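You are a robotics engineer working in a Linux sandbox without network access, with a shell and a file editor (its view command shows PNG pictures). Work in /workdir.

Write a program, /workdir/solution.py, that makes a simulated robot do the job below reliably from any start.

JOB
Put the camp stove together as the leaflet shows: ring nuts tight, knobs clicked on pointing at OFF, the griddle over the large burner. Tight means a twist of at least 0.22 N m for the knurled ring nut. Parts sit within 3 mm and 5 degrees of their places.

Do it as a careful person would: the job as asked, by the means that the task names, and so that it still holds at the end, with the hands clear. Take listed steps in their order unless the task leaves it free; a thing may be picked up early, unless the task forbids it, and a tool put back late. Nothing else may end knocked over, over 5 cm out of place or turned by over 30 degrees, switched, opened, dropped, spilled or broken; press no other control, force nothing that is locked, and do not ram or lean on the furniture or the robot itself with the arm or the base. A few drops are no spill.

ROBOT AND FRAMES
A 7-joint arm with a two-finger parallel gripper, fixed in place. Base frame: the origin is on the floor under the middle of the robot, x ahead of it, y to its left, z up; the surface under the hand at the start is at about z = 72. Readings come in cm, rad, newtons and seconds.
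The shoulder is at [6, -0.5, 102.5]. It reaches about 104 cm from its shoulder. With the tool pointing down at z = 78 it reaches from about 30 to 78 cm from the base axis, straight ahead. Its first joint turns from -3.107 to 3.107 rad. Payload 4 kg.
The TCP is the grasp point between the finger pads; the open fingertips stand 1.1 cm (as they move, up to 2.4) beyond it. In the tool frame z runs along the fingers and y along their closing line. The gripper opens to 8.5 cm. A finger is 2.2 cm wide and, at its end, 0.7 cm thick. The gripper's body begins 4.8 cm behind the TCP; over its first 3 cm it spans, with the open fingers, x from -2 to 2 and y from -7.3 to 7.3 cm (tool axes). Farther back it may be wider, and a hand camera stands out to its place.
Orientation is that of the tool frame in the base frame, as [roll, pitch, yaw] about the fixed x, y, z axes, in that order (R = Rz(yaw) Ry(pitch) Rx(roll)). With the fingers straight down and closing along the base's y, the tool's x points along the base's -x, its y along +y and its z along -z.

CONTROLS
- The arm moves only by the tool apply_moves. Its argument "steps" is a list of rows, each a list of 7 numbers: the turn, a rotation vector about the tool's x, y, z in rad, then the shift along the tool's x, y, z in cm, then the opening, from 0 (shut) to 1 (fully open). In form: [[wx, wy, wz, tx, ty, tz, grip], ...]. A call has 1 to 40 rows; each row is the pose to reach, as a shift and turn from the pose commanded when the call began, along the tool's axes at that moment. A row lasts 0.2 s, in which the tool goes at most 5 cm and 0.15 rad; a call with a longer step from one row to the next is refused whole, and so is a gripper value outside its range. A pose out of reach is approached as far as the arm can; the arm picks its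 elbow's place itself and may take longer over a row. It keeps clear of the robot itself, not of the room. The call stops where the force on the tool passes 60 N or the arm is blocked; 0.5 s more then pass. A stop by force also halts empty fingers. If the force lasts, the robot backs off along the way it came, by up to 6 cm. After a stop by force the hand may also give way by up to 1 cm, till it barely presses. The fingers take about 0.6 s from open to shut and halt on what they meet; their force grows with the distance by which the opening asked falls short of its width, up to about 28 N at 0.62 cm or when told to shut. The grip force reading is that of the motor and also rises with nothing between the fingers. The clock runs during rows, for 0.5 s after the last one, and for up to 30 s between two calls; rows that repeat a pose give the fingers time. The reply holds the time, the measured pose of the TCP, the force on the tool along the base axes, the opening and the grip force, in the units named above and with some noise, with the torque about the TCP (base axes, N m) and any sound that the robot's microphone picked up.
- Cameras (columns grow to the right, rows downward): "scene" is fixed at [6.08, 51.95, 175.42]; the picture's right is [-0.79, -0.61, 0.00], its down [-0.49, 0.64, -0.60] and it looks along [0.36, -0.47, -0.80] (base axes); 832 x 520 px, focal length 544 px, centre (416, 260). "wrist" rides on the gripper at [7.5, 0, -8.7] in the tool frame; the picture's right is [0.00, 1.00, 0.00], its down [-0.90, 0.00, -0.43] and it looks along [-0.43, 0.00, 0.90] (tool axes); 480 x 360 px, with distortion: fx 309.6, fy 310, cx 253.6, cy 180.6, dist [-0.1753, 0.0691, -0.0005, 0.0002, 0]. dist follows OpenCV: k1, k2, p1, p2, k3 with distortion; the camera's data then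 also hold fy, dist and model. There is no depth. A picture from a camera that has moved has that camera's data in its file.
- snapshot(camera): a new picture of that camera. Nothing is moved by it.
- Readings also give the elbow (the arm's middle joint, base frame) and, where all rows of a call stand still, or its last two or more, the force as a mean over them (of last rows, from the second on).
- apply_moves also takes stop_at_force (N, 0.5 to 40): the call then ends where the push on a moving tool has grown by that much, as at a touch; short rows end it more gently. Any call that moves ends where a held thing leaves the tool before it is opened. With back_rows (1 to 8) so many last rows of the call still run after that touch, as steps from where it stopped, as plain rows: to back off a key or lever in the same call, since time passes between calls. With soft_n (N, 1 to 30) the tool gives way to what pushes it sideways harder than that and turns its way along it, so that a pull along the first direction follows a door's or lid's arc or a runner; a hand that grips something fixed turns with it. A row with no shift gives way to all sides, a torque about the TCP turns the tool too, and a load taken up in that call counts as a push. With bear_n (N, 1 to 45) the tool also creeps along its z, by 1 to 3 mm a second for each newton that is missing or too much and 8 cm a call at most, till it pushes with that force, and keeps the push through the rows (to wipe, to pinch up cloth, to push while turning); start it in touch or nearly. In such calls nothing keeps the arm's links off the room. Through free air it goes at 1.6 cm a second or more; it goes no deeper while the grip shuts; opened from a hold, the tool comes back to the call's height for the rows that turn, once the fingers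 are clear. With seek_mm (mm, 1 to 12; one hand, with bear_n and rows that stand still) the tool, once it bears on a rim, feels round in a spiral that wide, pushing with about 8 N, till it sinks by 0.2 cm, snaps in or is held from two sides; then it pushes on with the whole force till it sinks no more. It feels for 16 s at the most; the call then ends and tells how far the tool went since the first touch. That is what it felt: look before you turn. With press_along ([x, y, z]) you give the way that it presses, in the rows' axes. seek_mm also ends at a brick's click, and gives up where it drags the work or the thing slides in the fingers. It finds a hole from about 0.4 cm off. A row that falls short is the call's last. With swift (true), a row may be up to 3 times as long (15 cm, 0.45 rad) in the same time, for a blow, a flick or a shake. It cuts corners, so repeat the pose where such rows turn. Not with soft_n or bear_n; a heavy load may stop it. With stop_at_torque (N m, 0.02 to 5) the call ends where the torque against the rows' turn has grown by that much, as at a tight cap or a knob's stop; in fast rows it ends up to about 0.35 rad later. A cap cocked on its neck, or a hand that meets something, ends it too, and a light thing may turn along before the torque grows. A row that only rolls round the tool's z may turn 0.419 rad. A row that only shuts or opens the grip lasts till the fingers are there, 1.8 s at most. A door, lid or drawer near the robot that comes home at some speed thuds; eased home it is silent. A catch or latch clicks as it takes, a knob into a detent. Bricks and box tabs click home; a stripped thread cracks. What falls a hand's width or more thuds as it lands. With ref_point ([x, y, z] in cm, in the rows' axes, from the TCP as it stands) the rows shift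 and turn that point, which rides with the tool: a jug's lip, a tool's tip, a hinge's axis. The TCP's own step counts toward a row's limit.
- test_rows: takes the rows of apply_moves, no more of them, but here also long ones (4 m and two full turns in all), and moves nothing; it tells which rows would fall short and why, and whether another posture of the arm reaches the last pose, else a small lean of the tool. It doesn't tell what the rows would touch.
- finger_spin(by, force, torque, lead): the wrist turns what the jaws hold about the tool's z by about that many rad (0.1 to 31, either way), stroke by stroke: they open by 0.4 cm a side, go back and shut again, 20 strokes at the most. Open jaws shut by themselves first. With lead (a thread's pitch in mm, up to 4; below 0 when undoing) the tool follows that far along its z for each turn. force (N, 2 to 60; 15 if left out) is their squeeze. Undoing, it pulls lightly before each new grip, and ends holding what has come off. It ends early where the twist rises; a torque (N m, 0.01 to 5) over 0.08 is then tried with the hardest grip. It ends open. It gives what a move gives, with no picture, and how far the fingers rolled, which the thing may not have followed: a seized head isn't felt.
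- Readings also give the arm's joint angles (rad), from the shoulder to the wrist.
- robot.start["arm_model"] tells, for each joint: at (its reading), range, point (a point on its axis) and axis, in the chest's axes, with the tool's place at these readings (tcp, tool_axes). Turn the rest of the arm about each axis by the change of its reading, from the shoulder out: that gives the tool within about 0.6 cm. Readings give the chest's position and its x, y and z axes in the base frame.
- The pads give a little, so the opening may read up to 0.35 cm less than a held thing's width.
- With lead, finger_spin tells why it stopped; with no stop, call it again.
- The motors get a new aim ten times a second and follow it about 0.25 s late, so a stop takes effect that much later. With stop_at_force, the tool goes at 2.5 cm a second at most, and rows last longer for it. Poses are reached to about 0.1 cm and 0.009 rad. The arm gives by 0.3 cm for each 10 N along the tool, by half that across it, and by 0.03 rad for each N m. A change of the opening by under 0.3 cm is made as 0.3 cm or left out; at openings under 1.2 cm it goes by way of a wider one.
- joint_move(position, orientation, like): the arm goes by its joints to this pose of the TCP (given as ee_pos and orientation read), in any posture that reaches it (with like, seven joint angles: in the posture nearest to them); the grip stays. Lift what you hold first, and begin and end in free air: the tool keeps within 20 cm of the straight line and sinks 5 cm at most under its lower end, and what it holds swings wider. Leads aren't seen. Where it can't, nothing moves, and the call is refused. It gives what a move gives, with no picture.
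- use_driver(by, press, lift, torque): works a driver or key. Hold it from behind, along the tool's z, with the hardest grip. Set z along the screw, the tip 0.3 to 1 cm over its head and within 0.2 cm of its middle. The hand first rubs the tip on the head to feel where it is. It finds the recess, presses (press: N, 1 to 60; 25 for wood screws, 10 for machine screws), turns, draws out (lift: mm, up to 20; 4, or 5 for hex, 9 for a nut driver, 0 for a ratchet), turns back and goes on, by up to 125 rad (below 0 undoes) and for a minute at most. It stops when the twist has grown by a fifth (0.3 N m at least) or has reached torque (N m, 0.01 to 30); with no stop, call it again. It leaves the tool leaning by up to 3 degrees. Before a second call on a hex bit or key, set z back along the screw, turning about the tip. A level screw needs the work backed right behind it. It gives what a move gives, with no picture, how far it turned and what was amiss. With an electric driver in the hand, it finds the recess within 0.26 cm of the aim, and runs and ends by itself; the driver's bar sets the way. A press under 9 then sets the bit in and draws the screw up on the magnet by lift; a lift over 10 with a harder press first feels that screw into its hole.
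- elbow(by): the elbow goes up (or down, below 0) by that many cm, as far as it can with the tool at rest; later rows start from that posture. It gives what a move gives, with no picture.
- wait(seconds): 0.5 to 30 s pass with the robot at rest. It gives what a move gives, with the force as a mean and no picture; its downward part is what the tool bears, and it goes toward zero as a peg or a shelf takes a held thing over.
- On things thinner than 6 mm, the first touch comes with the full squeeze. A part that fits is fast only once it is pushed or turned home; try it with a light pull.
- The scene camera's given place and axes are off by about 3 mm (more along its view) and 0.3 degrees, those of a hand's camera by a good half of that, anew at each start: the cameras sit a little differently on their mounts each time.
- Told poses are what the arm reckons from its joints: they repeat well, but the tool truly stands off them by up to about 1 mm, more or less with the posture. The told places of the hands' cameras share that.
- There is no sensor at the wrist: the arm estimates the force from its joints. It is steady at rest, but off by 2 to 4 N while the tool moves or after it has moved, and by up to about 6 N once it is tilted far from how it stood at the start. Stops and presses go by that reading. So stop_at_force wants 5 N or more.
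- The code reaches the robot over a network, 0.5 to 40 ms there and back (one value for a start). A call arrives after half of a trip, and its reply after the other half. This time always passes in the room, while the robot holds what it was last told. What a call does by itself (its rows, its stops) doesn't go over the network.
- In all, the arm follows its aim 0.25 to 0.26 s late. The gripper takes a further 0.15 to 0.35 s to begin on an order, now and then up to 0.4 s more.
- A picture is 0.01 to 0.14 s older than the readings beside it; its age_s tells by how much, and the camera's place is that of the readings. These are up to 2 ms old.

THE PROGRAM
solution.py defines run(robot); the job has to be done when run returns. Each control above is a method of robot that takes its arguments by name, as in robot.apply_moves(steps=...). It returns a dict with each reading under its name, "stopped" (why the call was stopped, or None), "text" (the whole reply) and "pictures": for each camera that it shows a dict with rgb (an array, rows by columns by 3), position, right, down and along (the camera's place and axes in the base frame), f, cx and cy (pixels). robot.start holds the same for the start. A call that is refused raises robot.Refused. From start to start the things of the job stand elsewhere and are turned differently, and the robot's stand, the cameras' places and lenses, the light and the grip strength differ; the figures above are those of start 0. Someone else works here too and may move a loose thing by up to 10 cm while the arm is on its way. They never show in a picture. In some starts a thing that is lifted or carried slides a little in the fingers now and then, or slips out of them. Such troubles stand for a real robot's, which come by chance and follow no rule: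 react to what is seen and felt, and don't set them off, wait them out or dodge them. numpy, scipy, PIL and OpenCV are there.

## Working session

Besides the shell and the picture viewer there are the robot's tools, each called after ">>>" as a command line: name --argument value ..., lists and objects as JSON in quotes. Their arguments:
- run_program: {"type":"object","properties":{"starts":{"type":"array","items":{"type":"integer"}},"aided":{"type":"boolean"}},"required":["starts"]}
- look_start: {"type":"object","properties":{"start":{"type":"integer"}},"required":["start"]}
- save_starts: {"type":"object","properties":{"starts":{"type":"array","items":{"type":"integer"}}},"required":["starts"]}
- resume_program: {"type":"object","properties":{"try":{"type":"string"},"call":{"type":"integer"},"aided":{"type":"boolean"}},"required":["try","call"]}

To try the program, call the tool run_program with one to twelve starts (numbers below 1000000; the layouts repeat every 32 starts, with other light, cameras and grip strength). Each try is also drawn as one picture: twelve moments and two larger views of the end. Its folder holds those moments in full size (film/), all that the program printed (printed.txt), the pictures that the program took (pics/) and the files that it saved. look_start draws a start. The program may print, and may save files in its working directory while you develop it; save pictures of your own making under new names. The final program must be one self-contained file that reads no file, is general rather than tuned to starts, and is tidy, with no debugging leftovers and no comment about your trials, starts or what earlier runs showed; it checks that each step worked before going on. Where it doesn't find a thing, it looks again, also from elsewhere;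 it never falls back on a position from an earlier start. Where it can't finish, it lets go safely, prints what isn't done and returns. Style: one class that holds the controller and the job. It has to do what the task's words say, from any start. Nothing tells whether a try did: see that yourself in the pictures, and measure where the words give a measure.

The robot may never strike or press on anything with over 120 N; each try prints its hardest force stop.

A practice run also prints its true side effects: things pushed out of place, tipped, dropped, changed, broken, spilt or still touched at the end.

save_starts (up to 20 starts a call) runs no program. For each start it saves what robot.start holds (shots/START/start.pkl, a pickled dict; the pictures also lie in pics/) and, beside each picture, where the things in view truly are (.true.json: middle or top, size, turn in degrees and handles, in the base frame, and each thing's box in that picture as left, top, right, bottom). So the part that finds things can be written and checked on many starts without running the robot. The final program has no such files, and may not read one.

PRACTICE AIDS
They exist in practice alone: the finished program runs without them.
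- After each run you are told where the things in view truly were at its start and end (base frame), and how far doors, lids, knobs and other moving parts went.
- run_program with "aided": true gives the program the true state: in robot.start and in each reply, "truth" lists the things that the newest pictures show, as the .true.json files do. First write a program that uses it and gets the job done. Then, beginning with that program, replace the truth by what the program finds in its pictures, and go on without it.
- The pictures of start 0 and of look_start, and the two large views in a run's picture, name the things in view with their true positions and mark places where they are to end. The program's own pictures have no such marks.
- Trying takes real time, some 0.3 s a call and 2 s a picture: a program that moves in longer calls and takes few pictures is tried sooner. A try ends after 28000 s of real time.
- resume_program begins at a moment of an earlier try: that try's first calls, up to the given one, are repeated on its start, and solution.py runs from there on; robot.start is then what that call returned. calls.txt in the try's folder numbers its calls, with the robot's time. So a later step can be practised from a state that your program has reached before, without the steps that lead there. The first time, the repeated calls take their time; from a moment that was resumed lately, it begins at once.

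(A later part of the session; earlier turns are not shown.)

```bash
cd /workdir; cat src/50_job.py
```

```text
# ------------------------------------------------------------------ the job

STOVE_MARKS = np.vstack([STOVE_POSTS, STOVE_WASHERS, STOVE_ARROWS])
STOVE_OUTLINE = np.vstack([STOVE_BODY, STOVE_MARKS])
STOVE_SHELL = np.vstack([STOVE_BODY, STOVE_ARROWS])
MOUNT_SPREAD = (0.2, 0.2, 0.35, 0.006, 0.006, 0.006)
SEARCH_OFFSETS = (0.0, 0.0), (0.0, 0.0), (0.15, 0.0), (-0.15, 0.0), (0.0, 0.15), (0.0, -0.15)
ATTEMPTS = 8
MOST_SAG = 0.35
NUT_TORQUE, NUT_LEAD, NUT_TRAVEL = 0.33, 1.5, 0.9


def straightened(pose):
    """A leaning shield's pose, set upright about its middle."""
    return standing(*carry(pose, 5 * UP)[:2], pose[2, 3], yaw_of(pose))


class StoveAssembler:
    """Drives the arm, keeps track of what stands where, and works through the leaflet."""

    def __init__(self, robot):
        self.robot = robot
        self.mount = np.eye(4)
        self.stove = self.table = self.rack = self.leaflet = None
        self.sightings, self.shields, self.fitted = [], [], []
        self.held = self.lost = None
        self.failed = []
        self.read(robot.start)
        self.aim, self.opening = self.tool, FULL_OPENING

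    # -------------------------------------------------------------- the arm

    def read(self, reply):
        self.tool = shift(*reply['ee_pos'])
        self.tool[:3, :3] = Rotation.from_euler('xyz', reply['orientation']).as_matrix()
        self.width, self.joints = reply['width'], reply['joint angles']
        return reply

    def send(self, poses, **options):
        """Moves through the poses, one row each, and keeps track of the pose that is commanded."""
        for first in range(0, len(poses), 40):
            batch = np.array(poses[first:first + 40])
            moves = inverse(self.aim) @ batch
            rows = np.c_[Rotation.from_matrix(moves[:, :3, :3]).as_rotvec(), moves[:, :3, 3],
                         np.full(len(moves), min(self.opening / FULL_OPENING, 1.0))]
            reply = self.read(self.robot.apply_moves(steps=rows.tolist(), **options))
            miss = inverse(batch[-1]) @ self.tool
            miss = np.r_[miss[:3, 3], rotvec_of(miss)]
            on_track = not reply['stopped'] and np.all(np.abs(miss) < (0.25, 0.25, 0.25, 0.03, 0.03, 0.03))
            self.aim = batch[-1] @ nudge(0.15 * miss) if on_track else self.tool
            if reply['stopped']:
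                if 'stop_at_force' not in options or 'as much as was asked' not in reply['stopped']:
                    raise RuntimeError(f"a move was stopped: {reply['stopped']}")
                break
        return reply

    def move(self, goal, stride=3.0):
        """Goes straight to a pose; an arm that stays short of it gets its elbow raised."""
        for attempt in range(4):
            if attempt == 2:
                self.read(self.robot.elbow(by=20.0))
            self.send(paced(straight(self.aim, goal), stride))
            if alike(self.tool, goal, 0.25, 0.03):
                return
        raise RuntimeError('the arm fell short of a pose')

    def set_jaws(self, opening):
        self.opening = opening
        self.send([self.aim])

    def spheres(self):
        """The hand and what it holds."""
        hand = np.vstack([hand_spheres(self.width), hand_spheres(max(self.opening, 0.0))])
        return hand if self.held is None else np.vstack([hand, underside_spheres(self.held.kind, self.held.pose)])

    def travel(self, goal, floor=0.0):
        """Goes up, round the arm's axis at the lowest height that is clear, and down to a pose."""
        if self.held is None and (self.joints[5] < -0.4 or max(abs(self.joints[2]), abs(self.joints[4])) > 2.0):
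            self.unwind()
        start, end = to_polar(self.aim), to_polar(goal)
        start[3] = self.joints[6] + wrap(start[3] - self.joints[6])
        spheres, solids = self.spheres(), self.solids()
        wanted = min(1.5, clearance(goal, spheres, solids) - 0.1)
        routes = []
        for z in np.arange(max(min(start[2], end[2]), floor), max(116.0, start[2], end[2], floor) + 1, 1.5):
            over_start, over_end = start.copy(), end.copy()
            over_start[2], over_end[2] = max(z, start[2]), max(z, end[2])
            room = clearance(swing(over_start, over_end)(np.linspace(0, 1, 70)), spheres, solids).min()
            routes.append((room, [start, over_start, over_end, end]))
            if room >= wanted:
                break
        corners = max(routes, key=lambda route: route[0])[1]
        poses = [pose for a, b in zip(corners, corners[1:]) if np.abs(a - b).max() > 1e-3
                 for pose in paced(swing(a, b), 4.5 if self.held is None else 2.0)]
        if poses:
            self.send(poses)
        if not alike(self.tool, goal, 0.25, 0.03):
            self.move(goal)

    def press_down(self, goal, force, beyond=0.5):
        """Lowers the tool onto a pose till it presses with a force; returns how far above it that was."""
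        height = self.aim[2, 3] - goal[2, 3]
        levels = np.r_[np.arange(height - 0.3, 1.0, -0.3), np.arange(min(height - 0.15, 0.9), -beyond, -0.15)]
        reply = self.send(lifted(goal, levels), stop_at_force=force)
        return self.tool[2, 3] - goal[2, 3], reply

    # -------------------------------------------------------------- looking

    def look(self):
        """A picture from the hand's camera, with the fingers masked out."""
        view = make_view(self.robot.snapshot(camera='wrist')['pictures']['wrist'], self.mount)
        for hull in finger_hulls(self.width):
            blank_out(view, carry(self.tool, hull))
        return view

    def look_at(self, target, distance, slant, roll, floor=0.0):
        """A picture of a point, or as near to that view as the hand has room; roll 0 looks from beyond it."""
        azimuth = azimuth_of(target)
        options = np.array(list(itertools.product((0, 5, 10, 20), (0, 0.15, 0.3, 0.5, 0.75, -0.25), wrap(ALL_YAWS))))
        poses = np.array([standing(*target, azimuth) @ turn(y=-inward) @ camera_pose(distance + more, slant, roll, spin)
                          for more, inward, spin in options])
        costs = np.abs(options) @ (0.12, 5.0, 0.3) + (PI - tilt_of(poses)) ** 2
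        spheres, solids = self.spheres(), self.solids()
        usable = (reach_margin(poses) >= 0) & (lowest(poses, spheres) > TABLE_Z + 2)
        for index in np.argsort(costs):
            if usable[index] and clearance(poses[index], spheres, solids) > 2:
                self.travel(poses[index], floor)
                return self.look()
        raise RuntimeError('there is no room to look from')

    def sweep(self, radius, roll, azimuths):
        """Pictures of the table from high up, round the arm."""
        if abs(azimuths[0] - azimuth_of(self.tool[:3, 3])) > abs(azimuths[-1] - azimuth_of(self.tool[:3, 3])):
            azimuths = azimuths[::-1]
        views = []
        for azimuth in azimuths:
            self.travel(shift(*around_arm(radius, azimuth, TABLE_Z)) @ camera_pose(50.0, 0.0, azimuth + roll), 110.0)
            views.append(self.look())
        return views

    def near_sweep(self):
        return self.sweep(52.0, PI / 2, np.radians(np.arange(-84, 85, 24)))

    def far_sweep(self, offset=0.0):
        azimuths = [a for a in np.radians(np.arange(-120, 121, 24)) + offset
                    if inside(self.table, around_arm(70.0, a, TABLE_Z)) > -4]
        return self.sweep(70.0, 0.0, azimuths)

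    def unwind(self):
        """Rises, and takes up the arm's plain posture with the elbow on top."""
        self.send(paced(straight(self.aim, lifted(self.aim, [114.0 - self.aim[2, 3]])[0]), 3.0))
        azimuth = float(np.clip(azimuth_of(self.tool[:3, 3]), -1.4, 1.4))
        goal = shift(*around_arm(42.0, azimuth, 116.0)) @ tool_pose(azimuth, 0.4)
        with contextlib.suppress(self.robot.Refused):
            self.read(self.robot.joint_move(
                position=goal[:3, 3].tolist(), like=[azimuth, 0.0, 0.0, 1.4, 0.0, 1.3, 0.0],
                orientation=Rotation.from_matrix(goal[:3, :3]).as_euler('xyz').tolist()))
            self.aim = self.tool

    def survey(self):
        """Finds the table, the stove, the rack, the leaflet and the loose parts."""
        self.unwind()
        views = self.near_sweep()
        mosaic = make_mosaic(views)
        guess = find_patch(mosaic, mosaic.green, (15, 10)) @ shift(z=DECK_Z - TABLE_Z)
        self.stove = lock_on(facing_views(views, guess), STOVE_OUTLINE, both_ways(guess), (2, 2), 0.12).pose
        self.table, _ = find_table(mosaic, self.stove)
        views += self.far_sweep()
        self.find_furniture(views)
        self.calibrate()
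        for view in views:
            view.pose = view.told @ self.mount
            self.note_parts(view)

    def find_furniture(self, views):
        mosaic = make_mosaic(views)
        self.table, green = find_table(mosaic, self.stove)
        depth = inside(self.table, mosaic.grid)
        free = box_distance(mosaic.grid, self.stove, (15, 10)) > 1.5
        guess = find_patch(mosaic, np.clip(green - mosaic.green, -0.05, 0.4) * (free & (depth > 1)), (14, 4))
        self.rack = lock_on(facing_views(views, guess), FULL_RACK, both_ways(guess), (3, 8), 0.2).pose
        self.shields = [SimpleNamespace(kind=kind, pose=self.rack @ slot) for kind, slot in RACK_SLOTS]
        free &= (depth > -12) & (np.linalg.norm((mosaic.grid - SHOULDER)[..., :2], axis=2) > 30)
        guess = find_patch(mosaic, np.clip(mosaic.green - green, 0, 0.15) * free, (21, 7))
        guess = max(both_ways(guess), key=lambda pose: pose[:2, 1] @ (pose[:2, 3] - SHOULDER[:2])) @ shift(y=-6)
        scene = make_view(self.robot.snapshot(camera='scene')['pictures']['scene'], np.eye(4))
        self.leaflet = lock_on([*facing_views(views, guess, 4), scene], LEAFLET, [guess], (6, 7), 0.25).pose

    def calibrate(self):
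        """Measures the stove's pose and the camera's true mount together, in views from all round."""
        middle, (large, small) = self.stove[:3, 3], (carry(self.stove, np.array([*at, 2.9])) for at in POSTS)
        views = [self.look_at(*aim, floor=92.0) for aim in (
            (middle, 32, 0.0, 0.0), (middle, 26, 0.3, -1.9), (large, 18, 0.45, -1.0), (middle, 23, 0.0, 0.5),
            (small, 18, 0.45, 1.2), (middle, 26, 0.3, 1.9))]
        self.stove = lock_on(views[:2], STOVE_OUTLINE, both_ways(self.stove), (1, 1), 0.04).pose
        for outline, reach in ((STOVE_OUTLINE, 6.0), (STOVE_MARKS, 4.0), (STOVE_MARKS, 2.0)):
            found = fit(views, outline, self.stove, (1, 1, 0.002, 0, 0, 0.1), reach, MOUNT_SPREAD)
            self.stove, self.mount = found.pose, self.mount @ found.mount
            for view in views:
                view.pose = view.told @ self.mount
        if found.match < 0.4:
            raise RuntimeError('the stove was not found')

    # -------------------------------------------------------------- what stands where

    def note_parts(self, view):
        """Adds the loose parts that a view shows to the sightings, and returns them."""
        view = SimpleNamespace(**{**vars(view), 'clear': view.clear.copy(), 'fields': {}})
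        blank_out(view, carry(self.stove, corners(-15, 15, -10, 10, -5, 0)))
        blank_out(view, carry(self.leaflet @ LEAFLET_BOARD, corners(-21, 21, 0, 30, 0, 0)))
        for shield in self.shields:
            blank_out(view, carry(shield.pose, corners(-shield.kind.radius, shield.kind.radius, 0, 0, 0, 10)))
        found = [part for part in spot_parts(view, ROUND_KINDS) if inside(self.table, part.pose[:3, 3]) > -2
                 and box_distance(part.pose[:3, 3], self.stove, (15, 10)) > 1
                 and box_distance(part.pose[:3, 3], self.rack, (14, 3.5)) > 1]
        for part in found:
            part.weight = part.match ** 2 * part.seen * 50 / np.linalg.norm((part.pose - view.pose)[:3, 3])
        self.sightings += found
        return found

    def forget(self, part):
        self.sightings = [other for other in self.sightings if not overlap(part, other)]

    def loose_parts(self):
        """One part for each place that has sightings: of the kind that they favour, the surest first."""
        parts, left = [], sorted(self.sightings, key=lambda part: -part.weight)
        while left:
            here = [part for part in left if overlap(part, left[0])]
            left = [part for part in left if not overlap(part, left[0])]
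            votes = [sum(other.weight for other in here if other.kind is part.kind) for part in here]
            parts.append((max(votes), here[int(np.argmax(votes))]))
        return [part for _, part in sorted(parts, key=lambda entry: -entry[0])]

    def solids(self, without=(), body=True):
        """Everything that the hand has to keep clear of, but for some parts and maybe the stove's body."""
        if self.leaflet is None:
            return []
        solids = [box(self.rack, 14.1, 3.6, 0.0, 2.8), *deck_solids(self.stove),
                  box(self.leaflet @ LEAFLET_BOARD @ shift(y=15.2), 21.3, 15.7, -1.0, 0.3),
                  *(tube(self.stove @ shift(*at), 1.0, 2.9) for at in POSTS)]
        if body:
            solids += [box(self.stove, 15.0, 10.0, -5.0, 0.0), box(self.stove @ shift(9.0, 10.6), 4.0, 0.6, -4.0, -1.0)]
        for part in self.loose_parts() + self.shields + self.fitted:
            if not any(part is other for other in without):
                solids += solids_of(part.kind, part.pose)
        return solids

    def floor_under(self, pose):
        """The height of the deck or the table, whichever lies under a pose."""
        return DECK_Z if box_distance(pose[:3, 3], self.stove, (15, 10)) < 0 and pose[2, 3] > DECK_Z - 1 else TABLE_Z

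    # -------------------------------------------------------------- planning

    def placings(self, step, seat, held, opening):
        """The tool poses that put a held part at its seat, with their costs."""
        below = [part for part in self.fitted if apart(part.pose, seat) < 1 and step.kind is not SUPPORT]
        poses = np.array([seat @ turn(z=yaw) @ inverse(held) for yaw in step.yaws])
        solids = [solid for solid in self.solids(below, body=False) if apart(solid.pose, seat) > 0.5]
        margin = reach_margin(shift(z=step.hover + 0.5) @ poses)
        cramped = np.where(margin < 0, np.inf, 0.06 * np.maximum(5 - margin, 0) ** 2)
        return poses, pose_costs(poses, opening, near(solids, seat), DECK_Z) + cramped

    def plan(self, part, step=None):
        """The grasp that suits both where the part stands and, with a step, where it goes."""
        grasps, floor = grasps_for(part), self.floor_under(part.pose)
        poses = part.pose @ np.array([grasp.pose for grasp in grasps])
        solids = near(self.solids([part], body=floor < DECK_Z), part.pose)
        costs = pose_costs(poses, grasps[0].opening, solids, floor)
        costs += [grasp.cost for grasp in grasps] + 0.1 * np.abs(roll_of(poses) - roll_of(self.tool))
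        for failed in self.failed:
            costs += [3.0 * alike(pose, failed, 1.5, 0.35) for pose in poses]
< truncated lines 272-374 >
...elf.plan(part, step)
        for _ in range(3):
            self.opening = grasp.opening
            self.travel(backed(part.pose @ grasp.pose, [9.0])[0])
            view = self.look()
            self.confirm(part, view, self.note_parts(view))
            grasp = self.plan(part, step)
            if alike(backed(part.pose @ grasp.pose, [9.0])[0], self.tool, 2.0, 0.3):
                break
        self.move(backed(part.pose @ grasp.pose, [2.4])[0])
        self.confirm(part, self.look())
        goal = self.failed[-1] = part.pose @ grasp.pose
        self.move(backed(goal, [2.1])[0])
        self.send(backed(goal, (1.7, 1.3, 0.9, 0.6, 0.35, 0.15, 0.0, 0.0)), stop_at_force=8.0)
        if not alike(self.tool, goal, 0.25, 0.04):
            raise RuntimeError(f'the fingers met something on their way to the {part.kind.name}')
        self.set_jaws(max(grasp.width - 0.8, 0.0))
        if not max(0.5 * grasp.width, grasp.width - 0.4) < self.width < grasp.width + 0.35:
            raise RuntimeError(f'the fingers did not close on the {part.kind.name}')
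        self.failed.pop()
        self.held = SimpleNamespace(kind=part.kind, pose=grasp.held, grasp=grasp, width=self.width, part=part)
        if part.kind.family == 'shield':
            self.shields = [other for other in self.shields if other is not part]
            self.send(backed(self.aim, np.arange(1, 9) * 0.4))
            return
        self.forget(part)
        self.lift()

    def lift(self):
        """Takes the held part off its support and measures how it sits between the pads."""
        held, outline = self.held, self.held.kind.outline
        if tilt_of(held.part.pose) > 0.05 or tilt_of(held.grasp.pose @ held.grasp.held) > 0.05:
            self.move(lifted(self.aim, [3.0])[0], 1.0)
            held.seen = self.fit_held(self.look(), held.pose, True)
            held.pose = held.seen.pose if held.seen.match > 0.4 else held.pose
            return
        view = self.look()
        guesses = [held.part.pose, *(self.tool @ turn(z=a) @ held.pose for a in np.linspace(-0.1, 0.1, 11))]
        found = fit([view], outline, ranked([view], outline, guesses)[0], (0.3, 0.3, 0.02, 0.01, 0.01, 0.1), 5.0)
        if found.match > 0.3 and found.seen > 0.15:
            held.pose = inverse(self.tool) @ found.pose
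        held.seen = self.fit_held(view, held.pose)
        self.move(lifted(self.aim, [2.0])[0], 1.0)

    def holding(self):
        return self.held is not None and self.width > max(0.5 * self.held.width, self.held.width - 0.4)

    def fit_held(self, view, pose, search=False):
        """Fits the held part, which can slide and turn between the pads; the pose is in the tool frame."""
        pads = shift(z=fingertip(self.width) - 0.6)
        outline, guess = placed(inverse(pads) @ pose, self.held.kind.outline), self.tool @ pads
        if search:
            spans = (0, 0.9, 0.1), (1, 0.12, 0.12), (2, 0.9, 0.15), (4, 0.2, 0.05)
            guess = ranked([view], outline, poses_around(guess, *spans))[0]
        found = fit([view], outline, guess, (0.2, 0.08, 0.2, 0.03, 0.05, 0.01))
        found.pose = inverse(self.tool) @ found.pose @ inverse(pads) @ pose
        return found

    def check_hold(self, view):
        """Makes sure that the part is still held, and measures it anew if it has slid."""
        held = self.held
        if not self.holding():
            raise RuntimeError(f'the {held.kind.name} has slipped out')
        if held.kind.family == 'shield':
            return
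        seen = held.seen
        found = max((self.fit_held(view, seen.pose, search) for search in (False, True)), key=lambda f: f.match)
        before, now = (project(view, carry(self.tool @ pose, held.kind.outline[:, :3]))
                       for pose in (seen.pose, found.pose))
        trusted = found.match > max(0.35, 0.6 * seen.match) and found.seen > 0.15
        if trusted and np.linalg.norm(now - before, axis=1).mean() > 2.5:
            held.pose, held.seen = found.pose @ inverse(seen.pose) @ held.pose, found
        if tilt_of(inverse(held.grasp.held) @ held.pose) > MOST_SAG:
            raise RuntimeError(f'the {held.kind.name} has turned in the fingers')
        if held.kind is KNOB:
            found = fit([view], KNOB.marks, self.tool @ held.pose, (0.3, 0.3, 0, 0, 0, 0.2))
            if found.match > 0.6:
                held.pose = held.pose @ turn(z=yaw_of(inverse(self.tool @ held.pose) @ found.pose))

    def let_go(self):
        """Opens the fingers round the held part, and returns the pose in which it is left."""
        pose, opening, self.held = self.tool @ self.held.pose, self.held.grasp.opening, None
        self.set_jaws(opening)
        return pose

    def set_down(self):
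        """Puts the held part on a free patch of the table, as nearly upright as the hand can get it."""
        held = self.held
        if held.kind.family == 'shield':
            goal = held.part.pose @ held.grasp.pose
            self.shields.insert(0, held.part)
        else:
            goal = self.plan_rest()
        self.travel(lifted(goal, [3.5])[0])
        self.press_down(goal, 6.0, 0.2)
        self.lost = self.let_go()[:3, 3]
        self.move(backed(self.aim, [6.0])[0], 2.0)

    def plan_rest(self):
        """The tool pose for set_down."""
        held, solids = self.held, self.solids()
        upright = inverse(held.pose)
        axis = np.cross(upright[:3, 2], -UP)
        axis /= np.linalg.norm(axis) + 1e-9
        tilts, yaws = (grid.ravel() for grid in np.meshgrid(np.radians(np.arange(0, 81, 5)), ALL_YAWS))
        poses = np.array([turn(z=yaw) @ turn(*axis * tilt) @ upright for tilt, yaw in zip(tilts, yaws)])
        touch = lowest(poses, underside_spheres(held.kind, held.pose))
        drops = np.maximum(touch + 0.15 - lowest(poses, hand_spheres(held.grasp.opening)), 0)
        poses[:, 2, 3] += drops - touch
        spots = [shift(*around_arm(radius, azimuth, TABLE_Z))
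                 for radius in np.arange(44, 73, 4) for azimuth in np.arange(-1.3, 1.31, 0.08)]
        probe = np.array([[0.0, 0.0, 1.0, held.kind.radius + 3.0 * (tilt_of(upright) < 2.3)]])
        spots = [spot for spot in spots if inside(self.table, spot[:3, 3]) > 10 and clearance(spot, probe, solids) > 3]
        best, least = None, np.inf
        for rank, spot in enumerate(sorted(spots, key=lambda spot: apart(spot, self.tool))[::2]):
            costs = pose_costs(spot @ poses, held.grasp.opening, near(solids, spot), TABLE_Z)
            costs += 6 * tilts + drops + 0.03 * apart(spot, self.tool)
            if costs.min() < least:
                best, least = spot @ poses[costs.argmin()], costs.min()
            if least < 1.5 + rank / 2:
                break
        if best is None:
            raise RuntimeError(f'there is no room to put the {held.kind.name} down')
        return best

    # -------------------------------------------------------------- fitting

    def follow_stove(self, step, view):
        """The seat of a step as a view shows it."""
        kind = self.held.kind
        view = SimpleNamespace(**{**vars(view), 'clear': view.clear.copy(), 'fields': {}})
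        if kind is not SUPPORT and kind.family != 'shield':
            shape = np.vstack([circle(kind.radius, z)[:, :3] for z in (0, kind.height)])
            blank_out(view, carry(self.tool @ self.held.pose, shape))
        if fit([view], STOVE_SHELL, self.stove, (0.1, 0.1, 0.02, 0, 0, 0.005)).match < 0.22:
            self.stove = self.find_again(self.stove, STOVE_SHELL, self.fitted)
            raise RuntimeError('the stove is not where it was')
        seat = self.stove @ step.seat
        if step.guide is not None:
            found = fit([view], step.guide, seat, (0.1, 0.1, 0, 0, 0, 0), 4.0)
            if found.match > 0.5 and found.seen > 0.5:
                return found.pose
        return seat

    def put_on(self, step):
        """Carries the held part over its place and lowers it home."""
        kind, grasp = step.kind, self.held.grasp
        seat = self.stove @ step.seat
        poses, costs = self.placings(step, seat, self.held.pose, grasp.opening)
        if np.isinf(costs.min()):
            raise RuntimeError(f'the {kind.name} cannot be put on as it is held')
        spin = turn(z=step.yaws[np.argmin(costs + 0.05 * np.abs(roll_of(poses) - roll_of(self.tool)))])
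        goal = seat @ spin @ inverse(self.held.pose)
        aside = goal[:3, 0] * (1, 1, 0) * (0.0 if step.guide is None or kind is SUPPORT else -0.9 * kind.radius)
        self.travel(lifted(shift(*aside) @ goal, [8.0])[0])
        view = self.look()
        self.check_hold(view)
        seat = self.follow_stove(step, view) @ spin
        self.lower(step, seat)
        if kind is KNOB:
            self.snap_on(seat)
        self.lost = self.let_go()[:3, 3]
        if kind is NUT:
            self.tighten(seat)
        self.move(backed(self.aim, [6.0])[0], 2.0)
        if kind is not NUT and kind is not KNOB:
            self.check_seat(step, seat)
        self.fitted.append(SimpleNamespace(kind=kind, pose=seat))
        self.lost = None

    def lower(self, step, seat):
        """Lowers the held part till it rests on its seat; where it catches, tries again close by."""
        rest = NUT_TRAVEL if step.kind is NUT else 0.0
        for offset in SEARCH_OFFSETS:
            for _ in range(3):
                hover = lifted(shift(*offset) @ seat @ inverse(self.held.pose), [step.hover])[0]
                self.move(hover)
                self.check_hold(self.look())
                goal = shift(*offset) @ seat @ inverse(self.held.pose)
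                if alike(lifted(goal, [step.hover])[0], hover, 0.1, 0.03):
                    break
            self.move(lifted(goal, [step.hover])[0])
            if self.press_down(goal, step.force)[0] < rest + 0.3:
                return
            self.move(lifted(self.aim, [0.5])[0], 1.0)
        raise RuntimeError(f'the {step.kind.name} does not go home')

    def point_knob(self, seat):
        """Turns the held knob about its axis till it points as it should."""
        self.check_hold(self.look())
        pose = self.aim @ self.held.pose
        error = wrap(yaw_of(seat) - yaw_of(pose))
        if abs(error) > 0.02:
            self.move(pose @ turn(z=error) @ inverse(self.held.pose))

    def snap_on(self, seat):
        """Presses the knob till it clicks, or holds against a light pull."""
        self.point_knob(seat)
        goal = shift(z=(seat - self.aim @ self.held.pose)[2, 3]) @ self.aim
        for force in (28.0, 36.0):
            if 'snap' in str(self.press_down(goal, force, force / 20)[1].get('heard')):
                return
            self.move(goal, 1.0)
            if self.send(lifted(goal, np.arange(1, 7) * 0.1), stop_at_force=6.0)['stopped']:
                return
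        raise RuntimeError('the knob does not click')

    def tighten(self, seat):
        """Runs the nut down its post till it is tight; one that jams on the way is undone."""
        opening, turned = self.opening, 0.0
        roll = float(np.clip(roll_of(self.tool), -2, 2))
        goal = seat @ shift(z=NUT_TRAVEL + WALLS['nut'][0] + fingertip(2 * NUT.radius))
        goal[:3, :3] = tool_pose(azimuth_of(goal[:3, 3]) + roll)[:3, :3]
        self.move(goal, 1.0)
        for _ in range(5):
            reply = self.read(self.robot.finger_spin(by=16.0, force=20.0, torque=NUT_TORQUE, lead=NUT_LEAD))
            turned += reply['fingers rolled']
            if reply['stopped']:
                break
        tight, early = 'torque asked' in (reply['stopped'] or ''), turned < 26.0
        if tight and early:
            self.read(self.robot.finger_spin(by=-turned - 3.0, force=30.0, lead=-NUT_LEAD))
        self.aim, self.opening = self.tool, opening
        if early or not tight:
            self.set_jaws(opening)
            raise RuntimeError('the ring nut does not come tight')

    def check_seat(self, step, seat):
        """Looks whether the part that was let go sits in its place."""
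        part = SimpleNamespace(kind=step.kind, pose=seat)
        if step.kind.family == 'shield':
            self.shields.insert(0, part)
            if not self.measure_shield(part) or abs((inverse(seat) @ part.pose)[0, 3]) > 0.22:
                raise RuntimeError(f'the {step.kind.name} is not in its place')
            self.shields.pop(0)
        else:
            views = [self.look()]
            for roll in (-1.3, 1.3, None):
                found = fit(views, step.kind.outline, seat, (0.15, 0.15, 0.1, 0.02, 0.02, 0.1), 5.0)
                if found.match > 0.35 and alike(found.pose, seat, 0.27, 0.08):
                    break
                if roll is None:
                    raise RuntimeError(f'the {step.kind.name} is not in its place')
                views.append(self.look_at(seat[:3, 3], 20.0, 0.4, roll))

    # -------------------------------------------------------------- the whole job

    def recover(self):
        """Gets the hand empty and clear after a mishap."""
        if self.holding():
            self.move(lifted(self.aim, [3.0])[0], 1.0)
            self.set_down()
            return
        if self.held is not None:
            self.lost, self.held = (self.tool @ self.held.pose)[:3, 3], None
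        elif self.opening < self.width:
            self.set_jaws(self.width + 1.4)
        self.move(backed(self.aim, [4.0])[0], 2.0)

    def fit_part(self, step):
        """Tries a step till its part is in place; a part that has fallen over is stood up first."""
        self.failed, trouble = [], None
        for _ in range(ATTEMPTS):
            try:
                if trouble is not None:
                    self.recover()
                    trouble = None
                part = self.find(step.kind)
                if part is None:
                    trouble = f'no {step.kind.name} was found'
                    break
                if tilt_of(part.pose) > 0.1:
                    self.pick(part)
                    self.set_down()
                    continue
                self.pick(part, step)
                self.put_on(step)
                return
            except (RuntimeError, self.robot.Refused) as error:
                trouble = error
        raise RuntimeError(trouble or f'the {step.kind.name} does not stay upright')

    def run(self):
        steps = leaflet_steps()
        try:
            self.survey()
            while steps:
                self.fit_part(steps[0])
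                steps.pop(0)
        except (RuntimeError, self.robot.Refused) as trouble:
            print(f'Stopped, because {trouble}. Not fitted:', ', '.join(step.kind.name for step in steps))
            with contextlib.suppress(RuntimeError, self.robot.Refused):
                self.recover()
        with contextlib.suppress(RuntimeError, self.robot.Refused):
            self.move(lifted(self.aim, [max(0.0, 108.0 - self.aim[2, 3])])[0])


def run(robot):
    StoveAssembler(robot).run()
```

```bash
cd /workdir; sed -n 268,378p src/50_job.py
```

```text
        costs = pose_costs(poses, grasps[0].opening, solids, floor)
        costs += [grasp.cost for grasp in grasps] + 0.1 * np.abs(roll_of(poses) - roll_of(self.tool))
        for failed in self.failed:
            costs += [3.0 * alike(pose, failed, 1.5, 0.35) for pose in poses]
        best, least = None, np.inf
        for index in np.argsort(costs):
            if costs[index] + 0.05 >= least:
                break
            grasp, cost = grasps[index], costs[index]
            if step is not None:
                cost += self.placings(step, self.stove @ step.seat, grasp.held, grasp.opening)[1].min()
            if cost < least:
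                best, least = grasp, cost
        if best is None:
            raise RuntimeError(f'there is no way to take the {part.kind.name}')
        return best

    # -------------------------------------------------------------- finding

    def find(self, kind):
        """A loose part of a kind; looks the table over again where none is known."""
        if kind.family == 'shield':
            return self.find_shield(kind)
        if self.lost is not None:
            stray, self.lost = self.find_stray(kind, self.lost), None
            if stray is not None:
                return stray
        for search in (self.far_sweep, self.near_sweep, lambda: self.far_sweep(0.2), None):
            parts = [part for part in self.loose_parts() if part.kind is kind]
            if parts:
                return min(parts[:2], key=lambda part: any(apart(part.pose, pose) < 8 for pose in self.failed))
            for view in search() if search else ():
                self.note_parts(view)
        return None

    def find_stray(self, kind, place):
        for slant, roll in ((0.0, 0.0), (0.45, -1.3), (0.45, 1.3), (0.3, PI)):
            self.note_parts(self.look_at(np.r_[place[:2], TABLE_Z + 2], 30.0, slant, roll))

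    def find_shield(self, kind):
        """A shield that is still to be fitted; finds the rack anew if the shield is not where it was."""
        for _ in range(2):
            shield = next((part for part in self.shields if part.kind is kind), None)
            if shield is None:
                break
            if self.measure_shield(shield):
                return shield
            left = [placed(inverse(self.rack) @ part.pose, part.kind.outline) for part in self.shields]
            self.rack = self.find_again(self.rack, np.vstack([RACK_BLOCK, *left]), self.shields)
        return None

    def measure_shield(self, shield):
        """Measures a standing shield in two views in which its ends show; tells whether it is there."""
        middle = carry(shield.pose, 6 * UP)
        facing = min((wrap(yaw_of(shield.pose) + side - azimuth_of(middle)) for side in (-PI / 2, PI / 2)), key=abs)
        facing += PI if abs(facing) < 1.0 else 0.0
        shield.views = [self.look_at(middle, 20 + shield.kind.radius, 0.45, facing + side) for side in (-0.5, 0.5)]
        outline = shield.kind.outline
        pose = ranked(shield.views, outline, poses_around(shield.pose, (0, 2.0, 0.1), (1, 0.8, 0.1)))[0]
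        found = fit(shield.views, outline, pose, (1, 0.3, 0.05, 0.02, 0, 0.01))
        if found.match > 0.35:
            shield.pose = straightened(found.pose)
        return found.match > 0.35

    def find_again(self, pose, outline, contents):
        """Looks for a big thing round its last pose; returns its pose, and moves its contents along."""
        views = [self.look_at(pose[:3, 3], 45.0, 0.35, roll) for roll in (-1.9, PI, 1.9)]
        found = lock_on(views, outline, [pose], (11, 11), 0.25)
        if found.match < 0.3:
            return pose
        for part in contents:
            part.pose = found.pose @ inverse(pose) @ part.pose
        return found.pose

    def confirm(self, part, view, sightings=()):
        """Takes a part's pose from a close view, or forgets the part if it is not there."""
        if part.kind.family == 'shield':
            found = fit([*part.views, view], part.kind.outline, part.pose, (0.1, 0.3, 0.02, 0.02, 0, 0.01), 4.0)
            if found.match < 0.3:
                raise RuntimeError(f'the {part.kind.name} is not where it was')
            part.pose = straightened(found.pose)
            return
        found = refine_part([view], part.kind, part.pose)
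        if found.seen < 0.3:
            return
        rivals = [other for other in sightings if overlap(other, part) and other.kind is not part.kind
                  and other.match > found.match + 0.1]
        self.forget(part)
        if found.match < 0.3 or rivals:
            self.sightings += [other for other in sightings if overlap(other, part)]
            raise RuntimeError(f'the {part.kind.name} is not where it was')
        if part.kind.symmetry:
            period = 2 * PI / part.kind.symmetry
            found.pose = found.pose @ turn(z=period * round((yaw_of(part.pose) - yaw_of(found.pose)) / period))
        part.pose, part.weight = found.pose, 10.0
        self.sightings.append(part)

    # -------------------------------------------------------------- holding

    def pick(self, part, step=None):
        """Takes a part up, looking at it again as the hand comes near."""
        self.failed.append(part.pose)
        try:
            grasp = self.plan(part, step)
        except RuntimeError:
            self.confirm(part, self.look_at(part.pose[:3, 3], 25.0, 0.0, 0.0))
            grasp = self.plan(part, step)
        for _ in range(3):
            self.opening = grasp.opening
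            self.travel(backed(part.pose @ grasp.pose, [9.0])[0])
            view = self.look()
```

```bash
cd /workdir; cat src/10_geometry.py src/20_outlines.py src/25_hand.py
```

```text
"""Assembles the camp stove in the order of its leaflet.

Lengths are in cm and angles in rad. Poses are 4 x 4 matrices; a part's origin is the middle of its
underside. The stove's origin is the middle of its deck, x toward the small burner, y to the back.
"""
import contextlib
import itertools
import math
from types import SimpleNamespace

import cv2
import numpy as np
from scipy import ndimage
from scipy.spatial.transform import Rotation

PI = math.pi
UP = np.array([0.0, 0.0, 1.0])
TABLE_Z = 72.0


# ------------------------------------------------------------------ poses

def shift(x=0.0, y=0.0, z=0.0):
    pose = np.eye(4)
    pose[:3, 3] = x, y, z
    return pose


def turn(x=0.0, y=0.0, z=0.0):
    pose = np.eye(4)
    pose[:3, :3] = cv2.Rodrigues(np.array([x, y, z], float))[0]
    return pose


def nudge(step):
    return shift(*step[:3]) @ turn(*step[3:])


def standing(x, y, z, yaw=0.0):
    return shift(x, y, z) @ turn(z=yaw)


def inverse(pose):
    return np.linalg.inv(pose)


def carry(pose, points):
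    return points @ pose[:3, :3].T + pose[:3, 3]


def wrap(angle, period=2 * PI):
    return (angle + period / 2) % period - period / 2


def yaw_of(pose):
    return math.atan2(pose[1, 0] - pose[0, 1], pose[0, 0] + pose[1, 1])


def tilt_of(pose):
    return np.arccos(np.clip(pose[..., 2, 2], -1, 1))


def rotvec_of(pose):
    return Rotation.from_matrix(pose[:3, :3]).as_rotvec()


def apart(a, b):
    """Distance of two poses as seen from above."""
    return float(np.hypot(*(a[:2, 3] - b[:2, 3])))


def alike(a, b, distance, angle):
    change = inverse(a) @ b
    return np.linalg.norm(change[:3, 3]) < distance and np.linalg.norm(rotvec_of(change)) < angle


def corners(x0, x1, y0, y1, z0, z1):
    return np.array([(x, y, z) for x in (x0, x1) for y in (y0, y1) for z in (z0, z1)], float)


# ------------------------------------------------------------------ outlines
# An outline has one row for each edge point: its place, the edge's direction, and a direction
# that must face the camera for the point to be seen.

def circle(radius, z, side='all', at=(0.0, 0.0)):
    """A level circle, seen all round or only on its 'near' or its 'far' side."""
    count = int(np.clip(18 * radius, 16, 64))
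    angle = np.arange(count) * 2 * PI / count
    out = np.c_[np.cos(angle), np.sin(angle), np.zeros(count)]
    facing = {'all': 0 * out + UP, 'near': out, 'far': -out}[side]
    return np.c_[out * radius + (*at, z), np.cross(UP, out), facing]


def line(start, end, facing=UP, spacing=0.5):
    start, end = np.array(start, float), np.array(end, float)
    length = np.linalg.norm(end - start)
    count = max(2, round(length / spacing))
    share = (np.arange(count)[:, None] + 1) / (count + 1)
    return np.c_[start + share * (end - start), np.tile([*(end - start) / length, *facing], (count, 1))]


def polygon(points, spacing=0.5):
    return np.vstack([line(a, b, UP, spacing) for a, b in zip(points, points[1:] + points[:1])])


def rectangle(x0, x1, y0, y1, z, spacing=0.5):
    return polygon([(x0, y0, z), (x1, y0, z), (x1, y1, z), (x0, y1, z)], spacing)


def block_outline(half_x, half_y, bottom, top, spacing):
    """The silhouette of a block: top edges on the far sides, bottom edges on the near ones."""
    edges = []
    for out, reach, half in (((1, 0), half_x, half_y), ((-1, 0), half_x, half_y),
                             ((0, 1), half_y, half_x), ((0, -1), half_y, half_x)):
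        out = np.array([*out, 0.0])
        along = np.cross(UP, out) * half
        for z, facing in ((top, -out), (bottom, out)):
            middle = out * reach + UP * z
            edges.append(line(middle - along, middle + along, facing, spacing))
    return np.vstack(edges)


def placed(pose, outline):
    axes = pose[:3, :3].T
    return np.c_[carry(pose, outline[:, :3]), outline[:, 3:6] @ axes, outline[:, 6:] @ axes]


def repeated(outline, times):
    return np.vstack([placed(turn(z=2 * PI * k / times), outline) for k in range(times)])


def shield_outline(length):
    half, corner = length / 2, 1.2
    edges = [line((corner - half, y, 10), (half - corner, y, 10)) for y in (-0.11, 0.11)]
    for x in (-half, half):
        for side in (-1, 1):
            y = 0.11 * side
            edges.append(line((x, y, 2.5), (x, y, 10 - corner), (0, -side, 0)))
    return np.vstack(edges)


def kind_of(name, colour, radius, height, circles, patch, marks=None, symmetry=0):
    """Describes a round part.

    patch is the inner radius and the height of its coloured face; marks show its yaw, and repeat
    symmetry times in a turn.
    """
    rounds = np.vstack([circle(*c) for c in circles])
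    marks = None if marks is None else repeated(marks, symmetry)
    return SimpleNamespace(
        name=name, family=name.split()[-1], colour=colour, radius=radius, height=height,
        patch=patch, face=circle((radius + patch[0]) / 2, patch[1])[:, :3], rounds=rounds,
        marks=marks, symmetry=symmetry, outline=rounds if marks is None else np.vstack([rounds, marks]))


def cup_kind(size, r):
    return kind_of(f'{size} burner cup', 'silver', r, 2.5,
                   [(r, 2.5), (r - 0.25, 2.5), (r - 0.43, 1.7, 'far')], (0.0, 2.3))


def ring_kind(size, r):
    return kind_of(f'{size} flame ring', 'brass', r, 1.5,
                   [(r, 1.5), (r - 0.66, 1.5), (r, 0.6, 'near')], (r - 0.7, 1.3))


def top_kind(size, r):
    return kind_of(f'{size} burner top', 'dark', r, 1.3, [(r, 1.17, 'far'), (r, 0.5, 'near')], (0.0, 0.9))


def shield_kind(size, length):
    return SimpleNamespace(name=f'{size} wind shield', family='shield', radius=length / 2, height=10.0,
                           symmetry=2, outline=shield_outline(length))


BOWL = kind_of('drip bowl', 'silver', 4.4, 1.4, [(4.4, 1.4), (4.13, 1.4), (1.16, 0.28)], (1.2, 1.0))
NUT = kind_of('ring nut', 'brass', 1.7, 1.1, [(1.7, 1.1), (1.27, 1.1), (1.7, 0.0, 'near')], (1.05, 0.9))
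CUPS = cup_kind('large', 2.6), cup_kind('small', 1.9)
RINGS = ring_kind('large', 2.6), ring_kind('small', 1.9)
TOPS = top_kind('large', 2.7), top_kind('small', 2.0)
SUPPORT = kind_of('pan support', 'dark', 5.2, 6.6,
                  [(5.2, 1.55, 'far'), (4.47, 1.55, 'near'), (5.2, 0.0, 'near'), (4.47, 0.0, 'far')],
                  (4.4, 0.8), rectangle(3.1, 5.15, -0.225, 0.225, 6.6, 0.25), 4)
KNOB = kind_of('knob', 'red', 1.6, 2.17, [(1.39, 2.04, 'far'), (1.6, 0.0, 'near')], (0.4, 1.1),
               polygon([(1.2, 0, 2.17), (-0.12, 0.4, 2.17), (-0.12, -0.4, 2.17)], 0.15), 1)
GRIDDLE = kind_of('griddle', 'dark', 5.7, 3.6, [(5.7, 1.0)], (0.0, 0.5),
                  rectangle(4.98, 5.38, -1.1, 1.1, 3.6, 0.2), 2)
SHORT_SHIELD, LONG_SHIELD = shield_kind('short', 11.0), shield_kind('long', 25.0)
CONTRASTS = {'brass': (1, 0, -1), 'red': (1, -1, 0), 'silver': (-1, 0, 1), 'dark': (-0.5, -0.5, 0)}
ROUND_KINDS = [BOWL, NUT, *CUPS, *RINGS, *TOPS, SUPPORT, KNOB, GRIDDLE]

DECK_Z = TABLE_Z + 5.0
POSTS = (-7.2, 1.5), (7.2, 1.5)
SPINDLES = (-4.0, -7.7), (4.0, -7.7)
STOVE_BODY = block_outline(14.95, 9.95, -4.9, -0.1, 1.0)
STOVE_POSTS = np.vstack([circle(0.6, 2.9, at=at) for at in POSTS])
STOVE_WASHERS = np.vstack([circle(0.7, 0.3, at=at) for at in SPINDLES])
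STOVE_ARROWS = np.vstack([polygon([(x, -5.5, 0), (x + 0.35, -4.54, 0), (x - 0.35, -4.54, 0)], 0.2)
                          for x, _ in SPINDLES])

RACK_SLOTS = ((SHORT_SHIELD, shift(-7.35, -2.1, 1.0)), (SHORT_SHIELD, shift(7.35, -2.1, 1.0)),
              (LONG_SHIELD, shift(0.0, 2.1, 1.0)))
RACK_BLOCK = block_outline(14.1, 3.6, 0.0, 2.2, 1.0)
FULL_RACK = np.vstack([RACK_BLOCK, *(placed(slot, kind.outline) for kind, slot in RACK_SLOTS)])

LEAFLET_BOARD = shift(z=0.2) @ turn(x=math.radians(60.5))
LEAFLET = placed(LEAFLET_BOARD, rectangle(-20.8, 20.8, 0.0, 30.3, 0.0, 1.0))


# ------------------------------------------------------------------ the hand

FULL_OPENING = 8.5
CAMERA_IN_HAND = np.array([7.5, 0.0, -8.7])
CAMERA_SLANT = math.atan2(0.43, 0.90)


def fingertip(width):
    """How far the fingertips stand beyond the TCP at an opening."""
    return math.sqrt(5.5 ** 2 - ((width - 1.3) / 2) ** 2) - 3.09


def finger_hulls(width):
    """Convex pieces of both fingers, in the tool frame."""
    tip, gap = fingertip(width), width / 2
    pad = np.vstack([corners(-1.1, 1.1, gap, gap + 0.75, tip - 0.1, tip),
                     corners(-1.1, 1.1, gap, gap + 1.45, tip - 4.0, tip - 3.8)])
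    knuckle = np.vstack([corners(-1.4, 1.4, gap + 0.3, gap + 1.7, tip - 4.0, tip - 3.8),
                         corners(-2.0, 2.0, gap + 0.1, gap + 3.0, tip - 6.2, tip - 5.0)])
    link = np.vstack([corners(-2.0, 2.0, gap + 0.1, gap + 3.0, tip - 6.2, tip - 5.0),
                      corners(-2.0, 2.0, 0.6, 6.3 + 0.12 * width, -7.8, -6.5)])
    return [hull * (1, side, 1) for side in (-1, 1) for hull in (pad, knuckle, link)]
```

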